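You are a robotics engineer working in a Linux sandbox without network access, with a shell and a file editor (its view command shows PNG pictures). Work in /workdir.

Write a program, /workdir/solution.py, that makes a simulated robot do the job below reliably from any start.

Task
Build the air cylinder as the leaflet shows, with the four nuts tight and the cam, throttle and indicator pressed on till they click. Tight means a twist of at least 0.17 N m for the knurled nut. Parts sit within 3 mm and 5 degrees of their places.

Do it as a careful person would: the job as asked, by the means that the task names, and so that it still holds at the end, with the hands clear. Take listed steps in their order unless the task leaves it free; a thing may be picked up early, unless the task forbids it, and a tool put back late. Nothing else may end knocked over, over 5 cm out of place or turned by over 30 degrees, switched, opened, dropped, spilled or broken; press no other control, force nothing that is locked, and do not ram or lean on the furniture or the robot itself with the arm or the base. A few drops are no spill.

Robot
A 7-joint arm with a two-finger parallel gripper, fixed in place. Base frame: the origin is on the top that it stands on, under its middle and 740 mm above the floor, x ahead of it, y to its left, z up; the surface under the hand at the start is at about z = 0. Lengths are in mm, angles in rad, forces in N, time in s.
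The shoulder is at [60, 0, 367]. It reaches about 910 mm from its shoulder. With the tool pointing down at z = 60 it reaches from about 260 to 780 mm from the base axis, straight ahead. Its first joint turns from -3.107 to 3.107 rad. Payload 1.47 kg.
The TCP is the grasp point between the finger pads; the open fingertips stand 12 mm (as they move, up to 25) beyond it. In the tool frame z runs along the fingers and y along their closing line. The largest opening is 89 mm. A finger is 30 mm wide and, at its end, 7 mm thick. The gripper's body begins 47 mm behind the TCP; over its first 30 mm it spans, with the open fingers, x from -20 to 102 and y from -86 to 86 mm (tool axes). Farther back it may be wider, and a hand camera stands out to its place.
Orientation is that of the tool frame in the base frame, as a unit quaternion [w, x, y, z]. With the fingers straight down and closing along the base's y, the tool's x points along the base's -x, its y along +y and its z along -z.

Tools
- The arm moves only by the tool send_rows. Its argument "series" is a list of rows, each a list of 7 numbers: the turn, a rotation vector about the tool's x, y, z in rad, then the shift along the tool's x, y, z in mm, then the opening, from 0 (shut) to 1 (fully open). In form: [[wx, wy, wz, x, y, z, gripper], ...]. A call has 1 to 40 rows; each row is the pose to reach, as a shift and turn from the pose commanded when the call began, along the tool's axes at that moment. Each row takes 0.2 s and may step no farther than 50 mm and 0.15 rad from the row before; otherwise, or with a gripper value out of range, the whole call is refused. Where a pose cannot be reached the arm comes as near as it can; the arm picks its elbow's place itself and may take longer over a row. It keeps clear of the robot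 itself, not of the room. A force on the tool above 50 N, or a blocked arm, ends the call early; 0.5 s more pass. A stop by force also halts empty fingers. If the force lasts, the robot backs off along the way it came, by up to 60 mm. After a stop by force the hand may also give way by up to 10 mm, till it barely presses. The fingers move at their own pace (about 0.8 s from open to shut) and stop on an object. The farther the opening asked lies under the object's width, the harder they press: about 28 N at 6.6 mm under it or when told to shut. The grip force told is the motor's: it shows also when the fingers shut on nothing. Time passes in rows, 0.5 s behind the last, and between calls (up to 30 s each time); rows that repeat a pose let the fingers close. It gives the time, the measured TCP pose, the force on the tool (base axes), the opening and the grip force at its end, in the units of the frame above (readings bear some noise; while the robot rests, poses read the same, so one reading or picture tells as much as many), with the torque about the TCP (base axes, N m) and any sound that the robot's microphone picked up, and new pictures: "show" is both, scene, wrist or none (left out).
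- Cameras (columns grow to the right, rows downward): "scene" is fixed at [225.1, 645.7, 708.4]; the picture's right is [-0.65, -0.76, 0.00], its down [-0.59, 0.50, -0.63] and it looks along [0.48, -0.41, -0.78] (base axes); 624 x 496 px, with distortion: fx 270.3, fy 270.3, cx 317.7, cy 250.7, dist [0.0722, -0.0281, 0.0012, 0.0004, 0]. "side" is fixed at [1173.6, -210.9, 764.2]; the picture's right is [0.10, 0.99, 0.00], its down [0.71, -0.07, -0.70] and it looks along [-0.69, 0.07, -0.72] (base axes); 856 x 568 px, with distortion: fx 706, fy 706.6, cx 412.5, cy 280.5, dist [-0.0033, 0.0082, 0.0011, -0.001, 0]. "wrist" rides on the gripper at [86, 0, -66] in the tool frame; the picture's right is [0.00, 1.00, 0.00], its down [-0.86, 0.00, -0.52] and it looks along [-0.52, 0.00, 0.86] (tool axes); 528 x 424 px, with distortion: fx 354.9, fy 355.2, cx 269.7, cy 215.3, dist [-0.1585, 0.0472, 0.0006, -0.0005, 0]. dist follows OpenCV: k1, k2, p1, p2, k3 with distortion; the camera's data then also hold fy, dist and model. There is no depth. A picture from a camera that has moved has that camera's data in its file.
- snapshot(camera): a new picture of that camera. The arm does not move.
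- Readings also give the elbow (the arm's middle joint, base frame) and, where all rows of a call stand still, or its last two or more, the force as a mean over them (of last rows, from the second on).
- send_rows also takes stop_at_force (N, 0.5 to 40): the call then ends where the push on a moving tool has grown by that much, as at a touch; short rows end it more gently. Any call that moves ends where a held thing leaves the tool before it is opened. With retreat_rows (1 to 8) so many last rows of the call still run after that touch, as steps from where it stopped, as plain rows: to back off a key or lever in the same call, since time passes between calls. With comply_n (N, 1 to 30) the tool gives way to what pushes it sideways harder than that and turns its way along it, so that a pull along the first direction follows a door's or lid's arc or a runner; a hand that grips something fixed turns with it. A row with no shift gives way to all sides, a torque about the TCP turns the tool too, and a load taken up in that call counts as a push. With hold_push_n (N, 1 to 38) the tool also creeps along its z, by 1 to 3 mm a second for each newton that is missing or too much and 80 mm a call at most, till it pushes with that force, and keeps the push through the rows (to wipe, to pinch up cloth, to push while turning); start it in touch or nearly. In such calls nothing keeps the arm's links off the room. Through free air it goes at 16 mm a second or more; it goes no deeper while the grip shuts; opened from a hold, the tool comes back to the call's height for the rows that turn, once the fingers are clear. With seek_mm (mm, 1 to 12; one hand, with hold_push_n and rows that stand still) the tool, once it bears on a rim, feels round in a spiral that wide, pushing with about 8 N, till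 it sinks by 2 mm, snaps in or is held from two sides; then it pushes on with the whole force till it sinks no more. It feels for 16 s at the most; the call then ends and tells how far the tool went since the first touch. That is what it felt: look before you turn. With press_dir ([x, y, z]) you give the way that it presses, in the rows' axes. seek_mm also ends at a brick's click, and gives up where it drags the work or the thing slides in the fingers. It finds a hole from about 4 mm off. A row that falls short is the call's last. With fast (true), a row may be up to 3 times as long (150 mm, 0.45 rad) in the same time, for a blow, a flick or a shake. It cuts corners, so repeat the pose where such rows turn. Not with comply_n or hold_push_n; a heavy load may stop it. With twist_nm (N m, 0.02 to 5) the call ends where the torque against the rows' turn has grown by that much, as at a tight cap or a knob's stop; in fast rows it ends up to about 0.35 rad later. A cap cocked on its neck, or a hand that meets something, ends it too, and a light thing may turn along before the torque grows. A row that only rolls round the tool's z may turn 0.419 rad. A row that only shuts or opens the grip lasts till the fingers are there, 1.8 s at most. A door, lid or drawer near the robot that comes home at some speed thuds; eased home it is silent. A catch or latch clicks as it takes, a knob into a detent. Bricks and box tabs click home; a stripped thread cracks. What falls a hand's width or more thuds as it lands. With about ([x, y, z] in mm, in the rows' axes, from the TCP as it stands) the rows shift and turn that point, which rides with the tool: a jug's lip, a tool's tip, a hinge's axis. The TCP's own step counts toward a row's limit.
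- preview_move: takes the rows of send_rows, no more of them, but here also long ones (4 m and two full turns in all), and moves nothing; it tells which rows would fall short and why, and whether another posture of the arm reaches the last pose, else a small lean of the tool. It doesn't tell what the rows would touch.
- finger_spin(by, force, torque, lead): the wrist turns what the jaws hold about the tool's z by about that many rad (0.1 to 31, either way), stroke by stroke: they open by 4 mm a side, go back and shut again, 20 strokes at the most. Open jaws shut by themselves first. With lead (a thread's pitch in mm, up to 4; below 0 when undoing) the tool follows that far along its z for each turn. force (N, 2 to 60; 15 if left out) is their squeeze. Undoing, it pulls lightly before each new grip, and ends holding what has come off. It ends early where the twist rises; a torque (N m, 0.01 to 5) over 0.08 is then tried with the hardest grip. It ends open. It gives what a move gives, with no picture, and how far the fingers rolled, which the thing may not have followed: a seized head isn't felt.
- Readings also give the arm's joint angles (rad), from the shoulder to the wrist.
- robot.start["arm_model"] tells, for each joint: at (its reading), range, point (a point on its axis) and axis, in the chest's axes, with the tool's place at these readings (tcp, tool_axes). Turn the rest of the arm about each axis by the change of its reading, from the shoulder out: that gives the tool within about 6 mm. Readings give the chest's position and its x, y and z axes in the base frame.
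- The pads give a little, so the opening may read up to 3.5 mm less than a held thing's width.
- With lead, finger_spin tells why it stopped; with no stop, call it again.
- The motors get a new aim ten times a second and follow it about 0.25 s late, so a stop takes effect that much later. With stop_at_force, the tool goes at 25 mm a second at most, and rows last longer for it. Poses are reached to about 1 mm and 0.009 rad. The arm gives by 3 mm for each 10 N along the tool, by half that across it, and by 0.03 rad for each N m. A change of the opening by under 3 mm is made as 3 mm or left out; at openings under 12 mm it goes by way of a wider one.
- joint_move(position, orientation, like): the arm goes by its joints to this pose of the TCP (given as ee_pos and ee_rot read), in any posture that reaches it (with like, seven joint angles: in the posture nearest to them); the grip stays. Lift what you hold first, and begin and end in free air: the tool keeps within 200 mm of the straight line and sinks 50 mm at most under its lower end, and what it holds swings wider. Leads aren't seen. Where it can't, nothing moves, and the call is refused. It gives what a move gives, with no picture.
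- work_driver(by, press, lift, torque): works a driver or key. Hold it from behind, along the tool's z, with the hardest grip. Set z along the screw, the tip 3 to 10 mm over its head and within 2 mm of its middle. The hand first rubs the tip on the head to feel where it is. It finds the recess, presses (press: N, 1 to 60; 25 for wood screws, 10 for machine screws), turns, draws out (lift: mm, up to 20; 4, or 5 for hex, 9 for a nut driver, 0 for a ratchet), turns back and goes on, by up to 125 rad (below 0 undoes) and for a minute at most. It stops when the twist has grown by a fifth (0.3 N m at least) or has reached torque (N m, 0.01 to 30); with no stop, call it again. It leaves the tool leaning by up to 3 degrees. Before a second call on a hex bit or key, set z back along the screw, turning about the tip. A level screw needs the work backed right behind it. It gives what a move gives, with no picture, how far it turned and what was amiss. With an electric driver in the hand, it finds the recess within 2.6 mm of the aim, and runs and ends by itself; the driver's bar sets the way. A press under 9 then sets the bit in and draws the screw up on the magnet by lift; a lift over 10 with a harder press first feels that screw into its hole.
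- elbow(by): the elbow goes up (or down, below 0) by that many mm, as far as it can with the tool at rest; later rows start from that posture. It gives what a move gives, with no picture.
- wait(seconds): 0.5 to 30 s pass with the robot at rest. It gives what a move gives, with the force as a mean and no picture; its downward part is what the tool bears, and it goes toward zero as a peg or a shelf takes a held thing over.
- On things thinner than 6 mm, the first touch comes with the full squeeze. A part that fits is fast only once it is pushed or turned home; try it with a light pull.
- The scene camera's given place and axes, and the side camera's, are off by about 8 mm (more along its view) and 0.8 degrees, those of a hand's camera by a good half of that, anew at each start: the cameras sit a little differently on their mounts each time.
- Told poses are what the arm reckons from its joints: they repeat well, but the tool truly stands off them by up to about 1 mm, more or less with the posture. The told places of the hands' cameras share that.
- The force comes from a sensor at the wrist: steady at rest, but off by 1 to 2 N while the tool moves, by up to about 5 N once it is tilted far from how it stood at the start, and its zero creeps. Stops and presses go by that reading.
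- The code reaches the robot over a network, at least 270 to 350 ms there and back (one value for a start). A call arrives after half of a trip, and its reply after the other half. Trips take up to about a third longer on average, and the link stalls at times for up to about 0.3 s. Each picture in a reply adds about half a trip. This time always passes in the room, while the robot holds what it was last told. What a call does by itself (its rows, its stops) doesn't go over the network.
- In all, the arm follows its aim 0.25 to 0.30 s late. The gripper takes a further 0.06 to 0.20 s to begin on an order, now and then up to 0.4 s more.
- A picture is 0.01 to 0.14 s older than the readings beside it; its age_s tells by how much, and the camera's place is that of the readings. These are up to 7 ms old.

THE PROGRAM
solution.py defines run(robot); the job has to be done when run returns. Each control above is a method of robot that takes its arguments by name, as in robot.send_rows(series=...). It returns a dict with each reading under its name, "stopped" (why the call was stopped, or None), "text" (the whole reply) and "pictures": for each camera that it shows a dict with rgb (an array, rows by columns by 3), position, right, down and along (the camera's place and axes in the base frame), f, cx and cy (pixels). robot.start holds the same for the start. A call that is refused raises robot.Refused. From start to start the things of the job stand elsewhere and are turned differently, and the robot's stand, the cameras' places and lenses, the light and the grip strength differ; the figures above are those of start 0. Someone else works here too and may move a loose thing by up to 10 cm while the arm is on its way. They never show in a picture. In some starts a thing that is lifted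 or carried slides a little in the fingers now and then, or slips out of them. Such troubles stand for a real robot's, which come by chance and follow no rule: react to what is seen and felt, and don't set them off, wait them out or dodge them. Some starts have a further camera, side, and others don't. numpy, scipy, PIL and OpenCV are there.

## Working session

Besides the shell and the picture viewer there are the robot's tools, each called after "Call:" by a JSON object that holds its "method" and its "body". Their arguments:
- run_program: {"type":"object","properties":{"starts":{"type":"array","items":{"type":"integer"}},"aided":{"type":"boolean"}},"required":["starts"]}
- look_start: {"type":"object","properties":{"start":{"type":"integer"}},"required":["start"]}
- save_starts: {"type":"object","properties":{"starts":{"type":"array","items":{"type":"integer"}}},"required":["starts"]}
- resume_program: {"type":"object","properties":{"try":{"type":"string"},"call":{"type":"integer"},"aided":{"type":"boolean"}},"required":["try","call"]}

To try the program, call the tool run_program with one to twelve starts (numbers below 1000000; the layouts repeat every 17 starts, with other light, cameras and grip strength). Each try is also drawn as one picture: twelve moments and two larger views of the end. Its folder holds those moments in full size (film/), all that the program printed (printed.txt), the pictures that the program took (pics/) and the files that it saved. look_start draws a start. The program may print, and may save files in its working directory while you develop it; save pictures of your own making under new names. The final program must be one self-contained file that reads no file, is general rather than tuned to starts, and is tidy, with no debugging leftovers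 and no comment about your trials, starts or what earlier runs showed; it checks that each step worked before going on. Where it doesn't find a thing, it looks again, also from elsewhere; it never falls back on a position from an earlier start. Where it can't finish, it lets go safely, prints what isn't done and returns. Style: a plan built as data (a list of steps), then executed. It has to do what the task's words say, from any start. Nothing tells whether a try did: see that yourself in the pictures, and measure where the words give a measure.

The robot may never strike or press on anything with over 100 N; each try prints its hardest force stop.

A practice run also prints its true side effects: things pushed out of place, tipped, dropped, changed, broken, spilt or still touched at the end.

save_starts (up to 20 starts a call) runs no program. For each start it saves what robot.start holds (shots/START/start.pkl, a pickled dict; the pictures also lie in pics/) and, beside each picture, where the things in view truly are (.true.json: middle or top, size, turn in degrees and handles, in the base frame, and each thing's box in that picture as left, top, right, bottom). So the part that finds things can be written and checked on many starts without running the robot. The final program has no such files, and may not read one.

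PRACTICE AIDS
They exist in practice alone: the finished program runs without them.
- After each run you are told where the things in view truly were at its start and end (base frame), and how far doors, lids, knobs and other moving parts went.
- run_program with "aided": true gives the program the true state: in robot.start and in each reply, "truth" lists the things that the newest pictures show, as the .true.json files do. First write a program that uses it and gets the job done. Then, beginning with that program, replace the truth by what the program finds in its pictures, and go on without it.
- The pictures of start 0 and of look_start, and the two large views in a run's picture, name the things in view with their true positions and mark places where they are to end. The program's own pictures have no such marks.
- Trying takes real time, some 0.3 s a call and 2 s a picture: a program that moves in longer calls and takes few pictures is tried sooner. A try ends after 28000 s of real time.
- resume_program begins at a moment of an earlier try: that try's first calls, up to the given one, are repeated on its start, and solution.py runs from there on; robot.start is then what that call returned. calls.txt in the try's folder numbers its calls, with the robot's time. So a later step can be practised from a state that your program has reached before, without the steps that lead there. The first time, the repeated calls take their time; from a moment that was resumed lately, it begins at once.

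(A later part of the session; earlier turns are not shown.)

```bash
cd /workdir && cat src/p5_arm* src/p6_plan*
```

```text
# ---------------------------------------------------------------- the arm

class Trouble(Exception):
    """A step did not go as it should."""


class Kinematics:
    """Foretells the arm's posture; like the arm itself, it turns the joints as little as it can."""

    LINK = np.vstack([circle(0, 0, -58 * math.cos(a), 58 * math.sin(a), 10) for a in (0.3, 0.9, QUARTER)])
    ELBOW = circle(0, 0, 0, 90, 20)

    def __init__(self, start):
        model, chest = start["arm_model"], np.array(start["chest position"])
        self.zero, self.limits = np.array(model["at"]), np.array(model["range"]) + (0.07, -0.07)
        self.limits[3, 0] = 0.45  # short of a straight elbow
        self.points = np.array(model["point"]) + chest
        self.axes = np.array([unit(axis) for axis in model["axis"]])
        self.tool = frame(model["tcp"] + chest, squared_up(model["tool_axes"]))
        self.shoulder = self.points[1] * (1, 1, 0)

    def forward(self, joints):
        """The tool's pose, and a point and the axis of each joint."""
        turn, shift, points, axes = np.eye(3), np.zeros(3), [], []
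        for point, axis, angle in zip(self.points, self.axes, joints - self.zero):
            points.append(turn @ point + shift)
            axes.append(turn @ axis)
            turn = turn @ cv2.Rodrigues(axis * angle)[0]
            shift = points[-1] - turn @ point
        return frame(shift, turn) @ self.tool, np.array(points), np.array(axes)

    def solve(self, pose, joints=None):
        """Joint angles for a pose, near the given ones or with the elbow up; None if out of reach."""
        if joints is None:
            swing = heading(apply(pose, -247 * UP) - self.shoulder)
            joints = np.array([swing, 0.3, 0, 1.7, 0, 1.2, wrap(swing - yaw_and_pitch(pose)[0])])
        for _ in range(25):
            joints = np.clip(joints, *self.limits.T)
            tool, points, axes = self.forward(joints)
            miss = np.r_[pose[:3, 3] - tool[:3, 3], 300 * cv2.Rodrigues(pose[:3, :3] @ tool[:3, :3].T)[0][:, 0]]
            if np.abs(miss).max() < 0.3:
                return joints
            slopes = np.c_[np.cross(axes, tool[:3, 3] - points), 300 * axes].T
            step = slopes.T @ np.linalg.solve(slopes @ slopes.T + 20 * np.eye(6), miss)
            joints = joints + step * min(1, 0.5 / np.abs(step).max())
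        return None

    def forearm(self, joints):
        """Points round the elbow and on the underside of the forearm and the wrist."""
        _, points, axes = self.forward(joints)
        middles = [points[5] - axes[4] * back for back in range(0, 300, 40)] + [points[6] - axes[6] * 97]
        return np.vstack([points[3] + self.ELBOW, *(middle + self.LINK for middle in middles)])

    def polar(self, pose):
        """A hand pose as radius, azimuth, height, yaw from the azimuth, and pitch."""
        yaw, pitch = yaw_and_pitch(pose)
        azimuth = heading(pose[:3, 3] - self.shoulder)
        return np.array([apart(pose[:3, 3], self.shoulder), azimuth, pose[2, 3], wrap(yaw - azimuth), pitch])

    def from_polar(self, polar):
        radius, azimuth, height, roll, pitch = polar
        return hand_pose(self.shoulder + radius * toward(azimuth) + height * UP, azimuth + roll, pitch)


class Arm:
    """Moves to poses in the base frame, and keeps the latest readings."""

    def __init__(self, robot):
        self.robot = robot
        self.kinematics = Kinematics(robot.start)
        self.camera = Camera()
        self.clicks = 0
        self.opening = MAX_GAP
        self.read(robot.start)
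        self.aim = self.pose    # the pose that the arm was last told

    def read(self, reply):
        w, x, y, z = reply["ee_rot"]
        self.pose = frame(reply["ee_pos"], Rotation.from_quat([x, y, z, w]).as_matrix())
        self.joints = np.array(reply["joint angles"])
        self.force = np.array(reply["force"])
        self.gap = reply["finger_gap"]
        self.stopped = reply["stopped"] or ""
        self.clicks += any(sound in (reply.get("heard") or "") for sound in ("snap", "click"))

    def command(self, control, **arguments):
        try:
            self.read(control(**arguments))
        except self.robot.Refused as refusal:
            raise Trouble(f"a move was refused: {refusal}") from refusal

    def row(self, pose):
        step = inverse(self.aim) @ pose
        return [*rotvec(step).tolist(), *step[:3, 3].tolist(), self.opening / MAX_GAP]

    def follow(self, poses, opening=None, **options):
        """Pass through poses, one a row. True if nothing stopped the arm."""
        if opening is not None:
            self.opening = min(opening, MAX_GAP)
        for first in range(0, len(poses), 40):
            some = poses[first:first + 40]
            self.command(self.robot.send_rows, series=[self.row(pose) for pose in some], **options)
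            aim = frame(some[-1][:3, 3], rotvec(some[-1]))
            miss = inverse(aim) @ self.pose
            if self.stopped or np.linalg.norm(miss[:3, 3]) > 8 or np.linalg.norm(rotvec(miss)) > 0.08:
                self.aim = self.pose
                return False
            self.aim = blend(aim, self.pose, 0.3) if np.linalg.norm(self.force) < 2.5 else aim
        return True

    def go(self, pose, step=30.0, rest=0, **options):
        """Go straight to a pose."""
        way = inverse(self.aim) @ pose
        count = math.ceil(max(np.linalg.norm(way[:3, 3]) / step, np.linalg.norm(rotvec(way)) / 0.12, 1))
        return self.follow([blend(self.aim, pose, k / count) for k in range(1, count + 1)] + [pose] * rest, **options)

    def roll(self, angle, step=0.4, **options):
        """Turn about the tool's own axis; a positive angle drives a right-hand thread in."""
        angles = np.linspace(0, angle, math.ceil(abs(angle) / step) + 1)
        return self.follow([self.aim @ planar(0, 0, a) for a in angles], **options)

    def jaws(self, opening):
        self.follow([self.aim] * 2, opening)

    def seek(self, width, force):
        """Feel round for the hole under the held part, and push the part down into it."""
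        self.command(self.robot.send_rows, series=[self.row(self.aim)] * 5, seek_mm=width, hold_push_n=force,
                     press_dir=(-self.aim[2, :3]).tolist())
        self.aim = self.pose

    def twist_home(self, torque):
        """Turn what the jaws hold with the hardest grip, and open them. True if it bore the torque."""
        self.command(self.robot.finger_spin, by=1.0, force=28, torque=torque)
        self.aim, self.opening = self.pose, self.gap
        return "torque asked" in self.stopped

    def lift_elbow(self):
        """Take up the plainest posture for the present pose. The hand needs free air all round."""
        x, y, z, w = Rotation.from_matrix(self.aim[:3, :3]).as_quat().tolist()
        try:
            self.command(self.robot.joint_move, position=self.aim[:3, 3].tolist(), orientation=[w, x, y, z],
                         like=self.kinematics.solve(self.aim).tolist())
        except Trouble:
            note("REFUSED joint_move", self.joints)  # DEV
            self.command(self.robot.elbow, by=300)
        self.aim = self.pose

    def look(self):
        return self.camera.view(self.robot.snapshot(camera="wrist")["pictures"]["wrist"], self.pose[:3, 3], self.gap)


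# ---------------------------------------------------------------- planning moves

PAD_DEPTH = 12          # how far behind the fingertips a part is held, where there is room
SPARE_OPENING = 16
MAX_ROLL = 2.85         # of the hand's yaw from its azimuth
MAX_DROP = 3.5          # from which a part may be let go where the fingers meet the table first
TOPPLE = 0.3            # how far a part that stood on its head may be left to tip onto its side
PITCHES = np.radians(np.arange(-45, 91, 7.5))
BENDS = (0.75, 0.52)    # the least bend of the elbow: with room to spare, and if need be


@dataclass(frozen=True)
class Move:
    """One handling of a part: the hand comes down to entry, takes the part at pick and lets it go at place."""
    pick: np.ndarray
    entry: np.ndarray
    width: float
    opening: float
    held: np.ndarray        # the part's pose in the tool's frame
    place: np.ndarray = None
    final: bool = False

    def points(self, kind):
        """Points on the hand and on the part in it."""
        return np.vstack([hand_points(self.width), apply(self.held, kind.shape.corners)])


def way_in(pick, points):
    """The pose from which the hand gets to pick past the stand's plate, or None."""
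    low, high = (PLATE.boxes[0] + (-5, 5)).T
    for back in (0, 25, 50):
        entry = pick @ frame((0, 0, -back))
        way = [blend(pick, entry, k / 4) for k in range(4)] + [raised(entry, rise) for rise in range(0, 110, 12)]
        swept = np.vstack([apply(pose, points) for pose in way])
        if not ((swept > low) & (swept < high)).all(1).any():
            return entry
    return None


def centred(held):
    """A part's pose in the tool's frame once the jaws have lined it up between them."""
    station = held[:3, 3] + held[:3, 2] * ((18 * UP - held[:3, 3]) @ held[:3, 2])
    axis = unit(held[:3, 2] * (1, 0, 1))
    foot = station * (1, 0, 1) - axis * ((station - held[:3, 3]) @ held[:3, 2])
    return frame(foot, np.column_stack([np.cross((0, 1, 0), axis), (0, 1, 0), axis]))


def placing(held, foot, yaw, lean=0.0):
    """The hand's pose that brings the held part's foot to a place, its axis leaning towards yaw."""
    hand = hand_pose((0, 0, 0), yaw, wrap(math.atan2(held[0, 2], -held[2, 2]) - lean))
    return shifted(hand, foot - (hand @ held)[:3, 3])


class Planner:
    """Finds grasps, places and routes that the arm can reach without touching anything."""

    def __init__(self, arm, table):
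        self.arm, self.table, self.kinematics = arm, table, arm.kinematics
        self.bend = BENDS[0]

    def posture(self, pose, terrain, joints=None):
        """The joint angles at a pose, if it is in reach with the forearm clear."""
        joints = self.kinematics.solve(pose, joints)
        if joints is None or abs(joints[4]) > 2.3 or terrain.depth(self.kinematics.forearm(joints)) > -5:
            return None
        return joints

    def reachable(self, pose, terrain):
        """Whether the hand can come down to a pose from above."""
        low = self.posture(pose, terrain) if abs(self.kinematics.polar(pose)[3]) < MAX_ROLL else None
        high = None if low is None else self.posture(raised(pose, 80), terrain, low)
        return high is not None and min(low[3], high[3]) > self.bend

    def trace(self, poses, joints, terrain):
        """The joint angles after passing through poses, or None if the arm cannot follow them."""
        for pose in poses:
            before, joints = joints, self.posture(pose, terrain, joints)
            if joints is None or np.abs(joints - before).max() > 0.7:
                return None
        return joints

    def course(self, stations, points, floor, step, terrain):
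        """Poses that swing from station to station, no higher than it takes to clear the terrain."""
        def spaced(knots, length, angle):
            r, azimuth, z, roll, pitch = np.diff(knots, axis=0).T
            way = np.sqrt(r ** 2 + z ** 2 + (azimuth * np.maximum(knots[1:, 0], knots[:-1, 0])) ** 2)
            ends = np.r_[0, np.cumsum(np.maximum(way / length, np.hypot(azimuth + roll, pitch) / angle) + 1e-6)]
            at = np.linspace(0, ends[-1], math.ceil(ends[-1]) + 1)
            return np.column_stack([np.interp(at, ends, column) for column in knots.T])

        knots = [stations[0]]
        for a, b in itertools.pairwise(stations):
            leg = spaced(np.array([a, b]) * (1, 1, 0, 1, 1), 15, 0.08)
            leg[-1, 2] = b[2]
            knots.extend(leg[1:])
        knots = np.array(knots)
        heights = []
        for knot in knots:
            there = apply(self.kinematics.from_polar(knot), points)
            heights.append(knot[2] + max(terrain.depth(there) + 15, floor - there[:, 2].min(), 0))
        far = np.abs(np.subtract.outer(range(len(knots)), range(len(knots))))
        knots[:, 2] = np.max(np.array(heights) - 25 * np.maximum(far - 1, 0), axis=1)
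        return [self.kinematics.from_polar(knot) for knot in spaced(np.vstack([stations[0], knots]), step, 0.13)[1:]]

    def route(self, start, joints, goal, points, carried=None):
        """Poses from start to goal or to above it, and the joint angles at the end, or None if these are in doubt."""
        terrain = Terrain(self.table.solids(without=carried), 18)
        floor, step = (25, 18) if carried else (145, 40)
        first, last = self.kinematics.polar(start), self.kinematics.polar(goal)
        out, back = (np.array([np.clip(r, 450, 560), azimuth, max(z, 260), roll, 0])
                     for r, azimuth, z, roll, _ in (first, last))
        for between in ([], [out], [back], [out, back]):
            poses = self.course([first, *between, last], points, floor, step, terrain)
            end = self.trace(poses, joints, terrain)
            if end is not None:
                break
        return poses, end

    def viewpoint(self, target, distance, roll, pitch):
        """A route to where the camera looks at a point, as near this distance, roll and pitch as can be."""
        terrain = Terrain(self.table.solids(), 18)
        azimuth = heading(target - self.kinematics.shoulder)
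        options = itertools.product((1, 1.35, 1.7), np.linspace(-2.7, 2.7, 19), (-0.25, 0, 0.2, 0.4, 0.6, 0.85))
        for far, turn, lean in sorted(options, key=lambda one: 7 * one[0] + abs(one[1] - roll) + 3 * abs(one[2] - pitch)):
            hand = hand_pose((0, 0, 0), azimuth + turn, lean)
            pose = shifted(hand, target - apply(hand @ TOLD_MOUNT, UP * distance * far))
            if terrain.depth(apply(pose, EMPTY_HAND)) < -15 and self.reachable(pose, terrain):
                poses, end = self.route(self.arm.aim, self.arm.joints, pose, EMPTY_HAND)
                if end is not None:
                    return poses
        return None

    def utmost_roll(self, wanted):
        """How near to a roll the hand can turn on the spot, before a joint's end or the room stops the arm."""
        terrain, joints = Terrain(self.table.fixtures, 15), self.arm.joints
        radius, azimuth, height, reached, pitch = self.kinematics.polar(self.arm.aim)
        for roll in np.linspace(reached, wanted, 25)[1:]:
            pose = self.kinematics.from_polar((radius, azimuth, height, roll, pitch))
            joints = self.posture(pose, terrain, joints)
            if joints is None or terrain.depth(apply(pose, EMPTY_HAND)) > 0:
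                break
            reached = roll
        return reached

    def pressing(self, top):
        """The pose at which the tips of the shut fingers stand on a point of the assembly."""
        terrain = Terrain(self.table.solids(), 4)
        azimuth = heading(top - self.kinematics.shoulder)
        for pitch, roll in itertools.product((0, -0.12, 0.12), sorted(np.arange(-2.6, 2.7, 0.2), key=abs)):
            hand = hand_pose((0, 0, 0), azimuth + roll, pitch)
            pose = shifted(hand, top - apply(hand, UP * fingertips(0)))
            if terrain.depth(apply(raised(pose, 4), hand_points(0))) < 0 and self.reachable(pose, terrain):
                return pose
        raise Trouble("there is no room to press")

    def arrival(self, start, joints, stops, points, carried=None):
        """The joint angles after a route and the way down through stops, or None if the arm cannot get there."""
        poses, end = self.route(start, joints, raised(stops[0], 30), points, carried)
        if end is None:
            return None
        down = [blend(poses[-1], stops[0], k / 4) for k in range(1, 4)] + stops
        return self.trace(down, end, Terrain(self.table.solids(without=carried, assembly=False), 5))

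    def grasp(self, part, grip, yaw, pitch, skew, terrain, depth=None):
        """The grasp with this attitude, as deep as the terrain allows or as deep as asked; None if there is no room."""
        along = part.kind.height * abs(math.sin(skew))
        opening = min(round(grip.width + SPARE_OPENING + along), MAX_GAP)
        tip = fingertips(grip.width)
        hand = hand_pose((0, 0, 0), yaw + skew, pitch)
        corner = apply(hand, (-15 * np.clip(pitch / 0.3, -1, 1), 0, tip))
        inward = apply(hand, (0, 0, tip - (depth or PAD_DEPTH))) - corner
        station = apply(part.pose, UP * grip.station)
        for contact in [inward[2]] if depth else np.arange(inward[2], 4.5, -1.0):
            pick = shifted(hand, station - corner - inward * contact / inward[2])
            short = terrain.depth(apply(pick, hand_points(opening, grip.width))) + 1.5
            if short <= 0:
                entry = way_in(pick, hand_points(opening, grip.width))
                lined_up = frame(station) @ planar(0, 0, skew) @ frame(-station) @ part.pose
                return None if entry is None else Move(pick, entry, grip.width, opening, inverse(pick) @ lined_up)
            if contact - short < 4.5:
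                break
        return None

    def attitudes(self, part, final):
        """The grips, yaws, pitches and skews that a part may be taken with, the plainest first."""
        azimuth, square = self.kinematics.polar(part.pose)[1], part.kind.shape.boxes.size
        if part.lying:
            ways = [(heading(part.pose[:3, 2]) + turn, skew) for turn in (0, math.pi)
                    for skew in ([0] if final or square else [0, 0.3, -0.3, 0.6, -0.6])]
        elif square:
            ways = [(heading(part.pose[:3, 0]) + k * QUARTER, 0) for k in range(4)]
        else:
            ways = [(azimuth + roll, 0) for roll in np.linspace(-2.7, 2.7, 19)]
        best_pitch, options = 1.0 if part.lying and final else 0.0, []
        for (rank, grip), (yaw, skew), pitch in itertools.product(enumerate(part.kind.grips), ways, PITCHES):
            cost = abs(pitch - best_pitch) + 0.25 * abs(wrap(yaw - azimuth)) + 2 * abs(skew) + 0.4 * rank
            options.append((cost, grip, yaw, pitch, skew))
        return [option[1:] for option in sorted(options, key=lambda option: option[0])]

    def grasps(self, part, final, terrain):
        """The grasps of a part for which there is room, but for those that have failed."""
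        for grip, yaw, pitch, skew in self.attitudes(part, final):
            if not final or part.kind.tips is None:
                move = self.grasp(part, grip, yaw, pitch, skew, terrain)
            elif not pitch and grip is part.kind.grips[0] and tilt_of(part.pose) < 0.2:
                move = self.grasp(part, Grip(part.kind.tips + 5, grip.width), yaw, 0, 0, terrain, depth=5)
            else:
                continue
            if move and not any(alike(move.pick, pick) for pick in part.failed):
                yield move

    def seatings(self, part, move, step):
        """The poses from which the hand can set the held part in its place."""
        base = self.table.base
        foot = apply(base, (*step.at, step.release))
        if part.kind.tips is None:
            terrain = Terrain(self.table.solids(without=part), 2)
            yaws = heading(-base[:3, 1]) + np.array(sorted(np.arange(-12, 12) * math.pi / 12, key=abs))
        else:  # the upright hand passes between the rods
            terrain = Terrain(self.table.solids(without=part, assembly=False), 5)
            azimuth = self.kinematics.polar(base)[1]
            yaws = sorted(heading(base[:3, 0]) + np.arange(4) * QUARTER, key=lambda yaw: abs(wrap(yaw - azimuth)))
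        for yaw in yaws:
            place = placing(move.held, foot, yaw)
            points = apply(place, hand_points(move.width + 8, move.width))
            if terrain.depth(points) < 0 and self.reachable(place, terrain):
                yield place

    def free_spots(self, part):
        """Clear places well within reach, the nearest to the part and the base first."""
        terrain = Terrain(self.table.solids(without=part), 62)
        spots = np.array([self.kinematics.shoulder + radius * toward(azimuth)
                          for radius in range(380, 690, 30) for azimuth in np.arange(-1.5, 1.5, 0.06)])
        spots = [spot for spot in spots[terrain.height(spots) == 0] if self.table.inside(spot) > 75]
        chosen = []
        for spot in sorted(spots, key=lambda spot: apart(spot, part.middle) + 0.5 * apart(spot, self.table.base[:3, 3])):
            if all(apart(spot, other) > 55 for other in chosen):
                chosen.append(spot)
        return chosen[:10]

    def restings(self, part, move, tilt, spots):
        """The poses from which the hand can leave the held part on the table at a tilt."""
        points, ways = hand_points(move.opening, move.width), []
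        toppling = [tilt + TOPPLE] if 0 < tilt < math.pi and part.upended else []
        for lean in {side * angle for angle in [tilt, *toppling] for side in (1, -1)}:
            hand = placing(move.held, part.kind.resting((0, 0, 0), 0, lean)[:3, 3], 0, lean)
            drop = max(1.5 - apply(hand, points)[:, 2].min(), 0)
            if drop < MAX_DROP:
                ways.append(raised(hand, drop))
        terrain = Terrain(self.table.solids(without=part), 8) if ways else None
        for spot, roll, hand in itertools.product(spots, sorted(np.arange(-2.5, 2.6, 0.5), key=abs), ways):
            place = planar(*spot[:2], heading(spot - self.kinematics.shoulder) + roll) @ hand
            if terrain.depth(apply(place, points)) < -1 and self.reachable(place, terrain):
                yield place

    def moves(self, part, step, tilt):
        """For each grasp in reach, the poses that bring the part to its place or, given a tilt, to a free spot."""
        terrain, final = Terrain(self.table.solids(plate=False), 3), tilt is None
        spots, known = None if final else self.free_spots(part), {}
        for move in self.grasps(part, final, terrain):
            hold = tuple(move.held[[0, 2], 2:].round(1).ravel())
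            if hold not in known:
                known[hold] = self.seatings(part, move, step) if final else self.restings(part, move, tilt, spots)
            known[hold], places, trial = itertools.tee(known[hold], 3)
            if (next(trial, None) is not None and self.reachable(move.entry, terrain)
                    and self.posture(move.pick, terrain) is not None):
                yield replace(move, final=final), places

    def best_move(self, part, step, stages, start, joints):
        """A move to the earliest stage that can be reached and from which an earlier one can; None if there is none."""
        dead_ends = []

        def leads_on(pose, place, joints, earlier):
            if len(dead_ends) > 8 or any(alike(pose, other) for other in dead_ends):
                return False
            before, part.pose = part.pose, pose
            onward = self.best_move(part, step, earlier, place, joints)
            part.pose = before
            dead_ends.append(pose)
            return onward is not None

        for k, tilt in enumerate(stages):
            for move, places in itertools.islice(self.moves(part, step, tilt), 12):
                at_pick = self.arrival(start, joints, [move.entry, move.pick], EMPTY_HAND)
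                for place in itertools.islice(places, 0 if at_pick is None else 20 if tilt else 5):
                    at_place = self.arrival(move.entry, at_pick, [place], move.points(part.kind), part)
                    if at_place is not None and (
                            move.final or leads_on(rested(part.kind, place @ move.held), place, at_place, stages[:k])):
                        return replace(move, place=place)
        return None

    def next_move(self, part, step):
        """The best move towards a part's place: straight there, else stood upright or laid down to be taken anew."""
        lying = math.radians(min(part.kind.tilts, key=lambda tilt: abs(tilt - 90)))
        stages = [None] + [0.0] * (part.kind.tips is not None) + [lying] + [math.pi] * part.upended
        for bend in BENDS:
            self.bend = bend
            move = self.best_move(part, step, stages, self.arm.aim, self.arm.joints)
            if move:
                return move
        part.failed.clear()
        raise Trouble(f"there is no way to take the {part.name}")
```

```bash
cd /workdir && cat src/p7_look*
```

```text
# ---------------------------------------------------------------- looking

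LOOKOUTS = [(420, 0, 480), (560, 0, 450), (340, 0, 560)]    # places of the hand for a look all round
SIDES = [(2.1, 0), (0.6, -0.25), (0, 0.4), (-0.6, -0.25), (-2.1, 0)]    # rolls and pitches for a look from all sides
PERCHES = (7.6, 27.8, 100, 114, 126)    # levels of the assembly on which a fallen part may lie
SEEN_THROUGH = ("barrel", "spring")


class Lookout:
    """Takes the camera to where it has to look, and keeps what is known of the table true to the pictures."""

    def __init__(self, arm, table, planner):
        self.arm, self.table, self.planner = arm, table, planner

    def views_of(self, target, distance, attitudes):
        """Pictures of a point from those of the attitudes (roll, pitch) that the camera can get near to."""
        for roll, pitch in attitudes:
            route = self.planner.viewpoint(target, distance, roll, pitch)
            if route:
                if not self.arm.follow(route, MAX_GAP):
                    raise Trouble("the camera did not get to its viewpoint")
                yield self.arm.look()

    def survey(self):
        """Look all round, find what stands still, calibrate the camera on the base and take stock of the parts."""
        far = []
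        for place in LOOKOUTS:
            self.arm.go(hand_pose(place, 0), 40)
            for yaw in np.linspace(-2.7, 2.7, 7):
                self.arm.go(hand_pose(place, yaw, -0.12), 40)
                far.append(self.arm.look())
            if self.find_fixtures(far):
                break
        else:
            raise Trouble("the base and the leaflet are not to be seen")
        close = list(self.views_of(apply(self.table.base, (0, -15, 65)), 230, SIDES))
        self.calibrate(far, close)
        self.take_stock(far + close)

    def find_fixtures(self, views):
        """Find the table's edges, the leaflet, the wall and the base. True if all of them showed."""
        table, outline = self.table, find_outline(views)
        leaflet = None if outline is None else find_leaflet(views, outline)
        match, base = max((found for view in views for found in bases_in(view)), key=lambda one: one[0], default=(0, None))
        note("fixtures", match)  # DEV
        if leaflet is None or match < 0.45:
            return False
        table.outline, table.base = outline, flat(base)
        table.fixtures = [(PEDESTAL, np.eye(4)), (LEAFLET, leaflet), (WALL, wall_behind(leaflet, outline))]
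        return True

    def calibrate(self, far, close):
        """Fit the camera's mount and the pose of the base to the pictures of the base from all sides."""
        camera, base = self.arm.camera, self.table.base
        sightings = [(view, inverse(view.pose) @ pose) for view in close for match, pose in bases_in(view, base)[:1] if match > 0.45]
        if len(sightings) < 2:
            raise Trouble("the base is not where it seemed to be")
        marks = np.array([(0, 0, 30), (30, 30, 120), (-30, -30, 120), (30, -60, 40), (-50, 50, 0)])
        spread = np.array([5, 5, 8, 0.002, 0.002, 0.002, 20, 20, 0.1])

        def misses(x):
            mount, there = TOLD_MOUNT @ twist(x[:6]), apply(base @ planar(*x[6:]), marks)
            return np.r_[np.ravel([apply(view.tool @ mount @ seen, marks) - there for view, seen in sightings]), x / spread]

        def adopt(x):
            camera.mount, self.table.base = TOLD_MOUNT @ twist(x[:6]), base @ planar(*x[6:])
            return [(view, BASE, self.table.base) for view in far + close]

        found = fit(adopt, least_squares(misses, np.zeros(9), loss="soft_l1").x, spread, (5, 3, 2, 1.5))
        adopt(found.x)
        note("calib", len(sightings), found)  # DEV
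        if found.match < 0.35:
            raise Trouble("the pictures of the base do not agree")

    def take_stock(self, views):
        """Find the loose things, and go looking for those that these pictures do not show."""
        table = self.table
        table.loose = []
        for name, kind in KINDS.items():
            found = find(name, views, table.solids(), self.is_possible, kind.tilts[:1])
            note("stock", name, [(thing.middle.round(), np.round(thing.info, 2)) for thing in found[:kind.count + 1]])  # DEV
            table.loose += (found + [Thing(name, table.base, lost=True) for _ in range(kind.count)])[:kind.count]
        for thing in table.loose:
            if thing.lost:
                self.search(thing, views)

    def is_possible(self, thing):
        """Whether a thing could rest there: on the table, or on the assembly."""
        if apply(thing.pose, thing.kind.shape.corners)[:, 2].min() < 1:
            return self.table.inside(thing.middle) > 0
        return apart(thing.middle, apply(self.table.base, (0, -15, 0))) < 85

    def candidates(self, part, views, near=None):
        """The things of a part's kind that the pictures show, however they lie."""
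        def fits(thing):
            return self.is_possible(thing) and (near is None or np.linalg.norm(thing.middle - near) < 60)

        perches = [level for level in PERCHES if level < part.middle[2] and apart(part.middle, self.table.base[:3, 3]) < 200]
        return find(part.name, views, self.table.solids(), fits, part.kind.tilts, [0, *perches])

    def search(self, part, views=()):
        """Look for a lost part: in the given pictures, about where it last was, then all over the table."""
        last, examined = part.middle * (1, 1, 0), []
        grid = [np.array([x, y, 0]) for x in range(200, 900, 190) for y in range(-800, 900, 190)]
        grid = sorted((spot for spot in grid if self.table.inside(spot) > -30), key=lambda spot: apart(spot, last))
        tour = itertools.chain(views, self.views_of(last, 380, [(0, 0.4), (1.8, 0.2), (-1.8, 0.2)]),
                               *(self.views_of(spot, 420, [(roll, 0.3)]) for roll in (0, 2.4) for spot in grid))
        for view in tour:
            for guess in self.candidates(part, [view])[:2]:
                if sum(apart(guess.middle, spot) < 25 for spot in examined) < 2:
                    examined.append(guess.middle)
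                    roll = 1.2 * (len(examined) % 2) - 0.6
                    close = list(self.views_of(guess.middle, 240, [(roll - 0.9, 0), (roll + 0.9, 0.2)]))
                    found = self.candidates(part, close or [view], guess.middle)
                    note("examined", part.name, guess.middle, guess.info, [(one.middle, tilt_of(one.pose), one.info) for one in found])  # DEV
                    if found:
                        part.pose, part.lost = found[0].pose, False
                        return

    def locate(self, name):
        """The loose part of a kind to be taken next: one that is lost, else the nearest to the base."""
        part = min((thing for thing in self.table.loose if thing.name == name),
                   key=lambda thing: (not thing.lost, apart(thing.middle, self.table.base[:3, 3])))
        if part.lost:
            self.search(part, [self.arm.look()])
        if part.lost:
            raise Trouble(f"the {name} is nowhere to be seen")
        return part

    def spot(self, part, spread):
        """Correct a part's pose from where the hand is now. False if the picture does not show it about there."""
        view = self.arm.look()
        pose, match = refine(part.kind, part.pose, [view], spread)
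        level = round(apply(pose, part.kind.shape.corners)[:, 2].min())
        share = overlap(view, view.clear_of(self.table.solids(without=part), level), part.kind, pose)
        note("spot", part.name, pose[:3, 3] - part.pose[:3, 3], round(match, 2), share)  # DEV
        part.lost = match + (match if share is None else share) < MIN_MATCH + MIN_OVERLAP or match < MIN_MATCH / 2
        if not part.lost:
            part.pose = pose
        return not part.lost

    def track_base(self, view, held=()):
        """Correct the pose of the base, which stands loose, from a close view. False if it is not about there."""
        base, built = self.table.base, self.table.built
        shown = [(BASE, np.eye(4))] + [(CAP, step.seat) for step in built if step.name == "cap"]
        found = fit(lambda x: [(view, shape, base @ planar(*x) @ pose) for shape, pose in shown],
                    (0, 0, 0), (1, 1, 0.003), (5, 3, 2, 1.5), [*self.table.assembly(base)[1:], *held])
        note("base", found)  # DEV
        if found.count > 60 and found.match > 0.35:
            self.table.base = base @ planar(*found.x)
        return found.count <= 60 or found.match > 0.25

    def refind_base(self):
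        """Look at the base from farther off, and follow it to where it stands now."""
        table = self.table
        for view in self.views_of(apply(table.base, (0, -15, 50)), 330, SIDES[1:] + SIDES[:1]):
            sightings = bases_in(view, table.base, table.assembly(np.eye(4))[1:])
            note("refind", [(round(match, 2), (inverse(table.base) @ pose)[:3, 3]) for match, pose in sightings[:2]])  # DEV
            if sightings and sightings[0][0] > 0.45:
                table.base = flat(sightings[0][1])
                self.track_base(view)
                return
        raise Trouble("the base is not to be seen")

    def track_held(self, view, kind, move):
        """The pose of the held part in the tool's frame, for it may have slid in the fingers."""
        there = view.tool @ move.held
        pivot = hand_pose(apply(view.tool, UP * (fingertips(move.width) - 6)), yaw_and_pitch(view.tool)[0])

        def slid(x):
            return pivot @ frame(x[:3], (0, x[3], 0)) @ inverse(pivot) @ there

        def fitted(drop, spread):
            return fit(lambda x: [(view, kind.shape, slid(x))], (0, 0, drop, 0), spread, (5, 3, 2, 1.5))

        still = fitted(0, (0.4, 0.5, 0.4, 0.015))
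        moved = max((fitted(drop, (0.15, 0.5, 4, 0.05)) for drop in (0, 4, 8)), key=lambda one: one.match - 0.015 * abs(one.x[2]))
        note("held", still, moved)  # DEV
        if moved.match > max(still.match + 0.2, MIN_MATCH):
            return inverse(view.tool) @ slid(moved.x)
        return inverse(view.tool) @ slid(still.x * (0, still.match > MIN_MATCH, 0, 0))

    def is_seated(self, step, views, least, lifts=(0,)):
        """Whether the edges of a step's part show where it belongs, or by a lift above it, in one of the pictures."""
        shape = KINDS[step.name].shape
        others = [other for other in self.table.built if other.name not in SEEN_THROUGH and other is not step]
        for view in views:
            self.track_base(view)
            base = self.table.base
            hiding = [(BASE, base)] + [(KINDS[other.name].shape, base @ other.seat) for other in others]
            for lift in lifts:
                found = fit(lambda x: [(view, shape, shifted(base @ step.seat, x))], (0, 0, lift), (0.7, 0.7, 1.5), (3, 2, 1.5), hiding)
                note("seated", step.name, found)  # DEV
                if found.count > 20 and found.match > least:
                    return True
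        return False

    def views_of_seat(self, step):
        return self.views_of(apply(self.table.base @ step.seat, UP * KINDS[step.name].height), 220, SIDES[1:4])
```

```bash
cd /workdir && cat src/p8_job*
```

```text
# ---------------------------------------------------------------- the job

HOME = np.array([580, 0, 400])  # a place in free air
TRIES = 5               # of one step
HANDLINGS = 7           # how often a part is reached for in one try
NUT_TIPS = 124.5        # the height of the fingertips round a nut
NUT_OPENING = 26.5      # that lets the fingers swing past the cap's boss
NUT_SWING = 2.6         # of the hand, either way from its azimuth
NUT_STROKES, NUT_ROUNDS = 40, 4
NUT_GIVE = 0.35         # a nut that turns farther than this till it meets the cap was loose
SEATED = 0.13           # the twist at which a nut has met the cap
TIGHT = (0.25, 0.21)    # the twist aimed at, and the one that does where the pads slip first; 0.17 is asked for


class Job:
    """The actions that the plan is made of. Each checks its own outcome and raises Trouble if that is amiss."""

    def __init__(self, robot):
        self.arm = Arm(robot)
        self.table = Table()
        self.planner = Planner(self.arm, self.table)
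        self.lookout = Lookout(self.arm, self.table, self.planner)
        self.part = self.move = None    # what the hand holds, and how

    # ---- moving

    def check(self, arrived=True):
        """After a move: the held part is still there, and the arm got where it should."""
        if self.part and ("left the tool" in self.arm.stopped or self.arm.gap < self.move.width - 5):
            part, self.part = self.part, None
            part.pose, part.lost = self.arm.pose @ self.move.held, True
            raise Trouble(f"the {part.name} slipped out")
        if not arrived:
            raise Trouble(f"the arm did not get there: {self.arm.stopped or 'it fell short'}")

    def travel(self, goal, opening=None):
        """Go to a pose, or as near above it as is clear of things."""
        points = self.move.points(self.part.kind) if self.part else EMPTY_HAND
        poses, _ = self.planner.route(self.arm.aim, self.arm.joints, goal, points, self.part)
        self.check(self.arm.follow(poses, opening))

    def feel(self, goal, force=5, step=5.0):
        """Go gently towards a pose. True if nothing was touched on the way."""
        free = self.arm.go(goal, step, rest=1, stop_at_force=force)
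        self.check()
        return free

    def rise(self):
        """Lift the hand straight up till its fingers are above all that stands near."""
        depth = Terrain(self.table.solids(), 10).depth(apply(self.arm.aim, EMPTY_HAND))
        self.check(self.arm.go(raised(self.arm.aim, np.clip(depth + 15, 20, 120)), 12))

    def settle(self):
        """Bring the arm from any posture to the middle of the table, with the camera outwards and the elbow up."""
        arm = self.arm
        _, azimuth, height, roll, _ = arm.kinematics.polar(arm.aim)
        roll = min((roll + k * math.tau for k in (-1, 0, 1)), key=lambda turn: abs(turn + arm.joints[6]))
        arm.go(raised(arm.aim, HOME[2] - height), opening=MAX_GAP)
        start = arm.aim[:3, 3]
        arm.follow([hand_pose(start + (HOME - start) * share, (azimuth + roll) * (1 - share))
                    for share in np.linspace(0, 1, 31)[1:]])
        arm.lift_elbow()

    def straighten(self):
        """Bring the elbow back up where it has drifted aside, as it does in the course of many moves."""
        plain = self.arm.kinematics.solve(self.arm.aim)
        if plain is None or np.abs(plain - self.arm.joints).max() > 0.7:
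            self.travel(hand_pose(HOME, 0))
            self.arm.lift_elbow()

    # ---- handling

    def take(self, part, move):
        """Pick a part up. False if that did not come off, so that it has to be looked at and planned anew."""
        arm, planned = self.arm, part.pose
        part.failed.append(move.pick)
        self.travel(raised(move.entry, 60), MAX_GAP)
        if not self.lookout.spot(part, 3.0):
            return False
        change = part.pose @ inverse(planned)
        if not alike(change @ move.pick, move.pick, 6, 0.15):
            part.failed.pop()
            return False
        move = replace(move, pick=change @ move.pick, entry=change @ move.entry)
        arm.jaws(move.opening)
        if self.feel(move.entry) and (alike(move.entry, move.pick) or self.feel(move.pick)) and self.lookout.spot(part, 2.0):
            held = centred(inverse(arm.pose) @ part.pose)
            arm.jaws(0)
            note("H", held[:3, 3], move.held[:3, 3], arm.gap)  # DEV
            if abs(arm.gap - move.width + 1) < 3.5:
                self.part, self.move = part, replace(move, held=held)
                part.failed.clear()
                if self.feel(raised(move.pick, 8), 12):
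                    self.check(arm.go(raised(move.entry, 22), 8))
                    self.move = replace(self.move, held=self.lookout.track_held(arm.look(), part.kind, self.move))
                    return True
                self.part = None
            arm.jaws(move.opening)
        note("not taken", arm.stopped, arm.gap)  # DEV
        part.lost = True
        arm.go(arm.aim @ inverse(move.pick) @ move.entry, 10)
        self.rise()
        return False

    def put_down(self, place):
        """Leave the held part on the table."""
        self.travel(raised(place, 20))
        if self.feel(raised(place, 5)):
            self.feel(raised(place, -2.5), 3, 1.5)
        part, self.part = self.part, None
        part.pose = rested(part.kind, self.arm.pose @ self.move.held)
        self.arm.jaws(self.move.opening)
        self.rise()

    def insert(self, step):
        """Lower the held part into its place, feeling round for the way in where it catches."""
        arm, table, lookout, kind = self.arm, self.table, self.lookout, self.part.kind
        yaw = yaw_and_pitch(self.move.place)[0] - heading(table.base[:3, 0])

        def at(height):
            return placing(self.move.held, apply(table.base, (*step.at, height)), heading(table.base[:3, 0]) + yaw)

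        def level():
            return (arm.pose @ self.move.held)[2, 3]

        def astray():
            return apart((arm.pose @ self.move.held)[:3, 3], apply(table.base, (*step.at, 0)))

        self.travel(at(step.entry + 20))
        for width in (3, 5, 6):
            self.feel(at(step.entry + 9))
            view = arm.look()
            self.move = replace(self.move, held=lookout.track_held(view, kind, self.move))
            if not lookout.track_base(view, [(kind.shape, view.tool @ self.move.held)]):
                raise Trouble("the base is not where it was")
            if self.feel(at(step.entry + 2.5), 5, 4):
                self.feel(at(step.release - 2), 3.5, 2)
            note("probe", apply(inverse(table.base), (arm.pose @ self.move.held)[:3, 3]), arm.force)  # DEV
            if level() > step.release + 1.8:
                self.feel(at(step.release - 2), 7, 1.2)
                note("push", apply(inverse(table.base), (arm.pose @ self.move.held)[:3, 3]), arm.force)  # DEV
            if level() > step.release + 1.8:
                arm.seek(width, 8)
                note("seek", apply(inverse(table.base), (arm.pose @ self.move.held)[:3, 3]), arm.force, arm.stopped)  # DEV
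                self.check()
            if level() < step.release + 1.8 and astray() < width + 1.5:
                return
            self.check(arm.go(raised(arm.aim, step.entry + 12 - level()), 5))
        raise Trouble(f"the {step.name} does not go in")

    def bring(self, step):
        """Take a step's part, by way of the table where one grasp does not do, and lower it into its place."""
        for _ in range(HANDLINGS):
            part = self.lookout.locate(step.name)
            self.straighten()
            move = self.planner.next_move(part, step)
            note("move", step.name, self.arm.kinematics.polar(move.pick), self.arm.kinematics.polar(move.place), move.final)  # DEV
            if not self.take(part, move):
                continue
            if move.final:
                self.insert(step)
                self.part = None
                self.table.build(part, step)
                return
            self.put_down(move.place)
        raise Trouble(f"the {step.name} cannot be taken up rightly")

    def let_go(self, spare):
        self.arm.jaws(self.arm.gap + spare)
        self.rise()

    def confirm(self, step):
        """See that a step's part sits in its place."""
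        views = itertools.chain([self.arm.look()], self.lookout.views_of_seat(step))
        if not self.lookout.is_seated(step, views, 0.36):
            self.table.unbuild(step)
            raise Trouble(f"the {step.name} is not in its place")

    # ---- nuts

    def round_nut(self, rod, roll):
        """The hand's pose round a nut that is on its rod."""
        middle = apply(self.table.base, (*rod, NUT_TIPS + fingertips(KINDS["nut"].grips[0].width)))
        return hand_pose(middle, heading(middle - self.arm.kinematics.shoulder) + roll)

    def reach_nut(self, rod):
        """Bring the open fingers round a nut, at the sides where there is most room. Gives the hand's roll."""
        outward = heading(apply(self.table.base, (*rod, 0)) - self.table.base[:3, 3])
        roll = (outward - self.arm.kinematics.polar(self.table.base)[1] + 0.5 + QUARTER) % math.pi - QUARTER
        self.travel(raised(self.round_nut(rod, roll), 25), NUT_OPENING + 6)
        self.lookout.track_base(self.arm.look())
        if not self.feel(self.round_nut(rod, roll)):
            raise Trouble("the hand does not get round the nut")
        return roll

    def run_down(self, rod, most, rolls, speed):
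        """Turn the nut between the fingers in strokes between two rolls of the hand, till it meets the cap.

        Tells how far it went, which is most at the most.
        """
        arm, turned = self.arm, 0.0
        for _ in range(NUT_STROKES):
            before = arm.kinematics.polar(arm.aim)[3]
            arm.jaws(0)
            if abs(arm.gap - KINDS["nut"].grips[0].width + 1) > 3.5:
                raise Trouble("there is no nut between the fingers")
            free = arm.roll(min(before - self.planner.utmost_roll(rolls[1]), most - turned), speed, twist_nm=SEATED)
            after = arm.kinematics.polar(arm.aim)[3]
            turned += before - after
            note("stroke", round(turned, 2), arm.force, arm.gap, arm.joints, arm.stopped[:40])  # DEV
            if "torque grew" in arm.stopped or turned > most - 0.1:
                return turned
            back = self.planner.utmost_roll(rolls[0])
            self.check(free and arm.roll(after - back, opening=NUT_OPENING))
            arm.go(self.round_nut(rod, back), 3)
        raise Trouble("the nut does not come down")

    def tighten_nut(self, rod):
        """Turn a nut till it bears the full twist. True if it does and was no longer loose."""
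        roll = self.reach_nut(rod)
        turned = self.run_down(rod, 12, (roll, roll - 1), 0.1)
        if turned > NUT_GIVE:
            self.arm.jaws(NUT_OPENING)
            self.arm.go(self.round_nut(rod, roll))
        tight = any(self.arm.twist_home(torque) for torque in TIGHT)
        note("twist", rod, turned, self.arm.stopped, self.arm.gap)  # DEV
        self.rise()
        return tight and turned < NUT_GIVE

    # ---- the actions of the plan

    def survey(self, step):
        self.settle()
        self.lookout.survey()

    def set_in(self, step):
        if step not in self.table.built:
            self.bring(step)
            self.let_go(12)
        self.confirm(step)

    def screw_on(self, step):
        if step in self.table.built:
            self.reach_nut(step.at)
        else:
            self.bring(step)
        self.run_down(step.at, step.turn, (NUT_SWING, -NUT_SWING), 0.4)
        self.let_go(5)
        self.confirm(step)

    def tighten(self, step):
        """Tighten the nuts crosswise, so that the cap stays level, till a further round finds them all tight."""
        self.straighten()
        for number in range(NUT_ROUNDS):
            held = [self.tighten_nut(rod) for rod in RODS]
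            if number and all(held):
                return
        raise Trouble("the nuts do not stay tight")

    def press_on(self, step):
        """Set a part in and press it home with the shut fingers, till it clicks."""
        arm = self.arm
        if step not in self.table.built:
            self.bring(step)
            self.let_go(12)
        self.confirm(step)
        touch = self.planner.pressing(apply(self.table.base @ step.seat, UP * KINDS[step.name].height))
        self.travel(raised(touch, 15), 0)
        if self.feel(raised(touch, -4), 4, 2):
            self.table.unbuild(step)
            raise Trouble(f"the {step.name} is not in its place")
        note("touch", arm.pose[2, 3] - touch[2, 3], arm.force)  # DEV
        for force in (28, 36):
            arm.go(raised(arm.aim, -22), 1, stop_at_force=force)
            note("pressed", arm.pose[2, 3] - touch[2, 3], arm.force, arm.clicks)  # DEV
            arm.go(raised(touch, 2), 3)
            if arm.clicks:
                break
        self.rise()
        if not arm.clicks:
            raise Trouble(f"the {step.name} does not click")
        self.confirm(step)

    def stand_back(self, step):
        """Move the hand clear, and see that the parts that show from outside are still in their places."""
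        views = list(self.lookout.views_of(apply(self.table.base, (0, -15, 100)), 280, SIDES[::2]))
        self.check(self.arm.go(raised(self.arm.aim, 40)))
        outside = [done for done in self.table.built if done.home > 90 or done.at in PORTS]
        missing = [done.name for done in outside if not self.lookout.is_seated(done, views, 0.3)]
        if missing:
            raise Trouble(f"not seen in place: {', '.join(missing)}")

    # ---- trouble

    def clear_hand(self):
        """Put back what the hand holds, and lift the hand clear."""
        if self.part:
            self.put_down(raised(self.move.entry, self.move.pick[2, 3] - self.move.entry[2, 3]))
        else:
            self.let_go(8)

    def recover(self, step):
        """Clear the hand, make sure of the base, and see whether a lost part has fallen into its place."""
        table = self.table
        self.clear_hand()
        if step.action is Job.survey:
            return
        self.lookout.refind_base()
        for part in table.loose:
            if part.lost and part.name == step.name and apart(part.middle, (table.base @ step.seat)[:3, 3]) < 30:
                if self.lookout.is_seated(step, self.lookout.views_of_seat(step), 0.5, (0, 3, 6)):
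                    table.build(part, step)
                    return

    def perform(self, step):
        """Do a step, trying again after trouble. Gives None once it is done, else what went wrong last."""
        trouble, self.arm.clicks = None, 0
        for _ in range(TRIES):
            try:
                if trouble:
                    self.recover(step)
                step.action(self, step)
                return None
            except Trouble as error:
                trouble = error
                note("TROUBLE", trouble)  # DEV
        return trouble


# ---------------------------------------------------------------- the plan

@dataclass(frozen=True)
class Step:
    """One thing to do. Places are in the frame of the base, and heights are those of the part's foot."""
    action: object
    name: str
    at: tuple = AXIS
    entry: float = 0        # where the part first meets the assembly
    release: float = 0      # where the hand has done lowering it
    home: float = 0
    turn: float = 0         # how far a nut is run down at the most
    needed: bool = True     # by the steps that follow

    @property
    def seat(self):
        return planar(*self.at, 0, self.home)

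    def __str__(self):
        return f"{self.action.__name__.replace('_', ' ')}: {self.name}"


PLAN = [
    Step(Job.survey, "table"),
    Step(Job.set_in, "barrel", AXIS, 35, 30, 30),
    Step(Job.set_in, "piston", AXIS, 100, 35, 35),
    Step(Job.set_in, "sleeve", AXIS, 163, 97, 51),
    Step(Job.set_in, "spring", AXIS, 163, 78, 51),
    Step(Job.set_in, "cap", AXIS, 163, 95, 95),
    # The first nut stops just short of the cap, which it would tip if it bore on it alone.
    Step(Job.screw_on, "nut", RODS[0], ROD_TOP, 120, 114, turn=35.5),
    *(Step(Job.screw_on, "nut", rod, ROD_TOP, 120, 114, turn=50) for rod in RODS[1:]),
    Step(Job.tighten, "nuts"),
    Step(Job.set_in, "bush", AXIS, 163, 116, 116),
    Step(Job.press_on, "cam", AXIS, 163, 154, 153, needed=False),
    Step(Job.press_on, "throttle", THROTTLE_PORT, PORT_TOP, 37, 32, needed=False),
    Step(Job.press_on, "indicator", INDICATOR_PORT, PORT_TOP, 37, 32, needed=False),
    Step(Job.stand_back, "cylinder"),
]


def run(robot):
    job, undone = Job(robot), list(PLAN)
    for step in PLAN:
        trouble = job.perform(step)
        note("DONE", str(step), trouble)  # DEV
        if trouble is None:
            undone.remove(step)
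            continue
        print(f"Gave up on '{step}': {trouble}.")
        for _ in range(2):
            with contextlib.suppress(Trouble):
                job.clear_hand()
        if step.needed:
            break
    print("Not done: " + "; ".join(map(str, undone)) if undone else "The air cylinder is built.")
```

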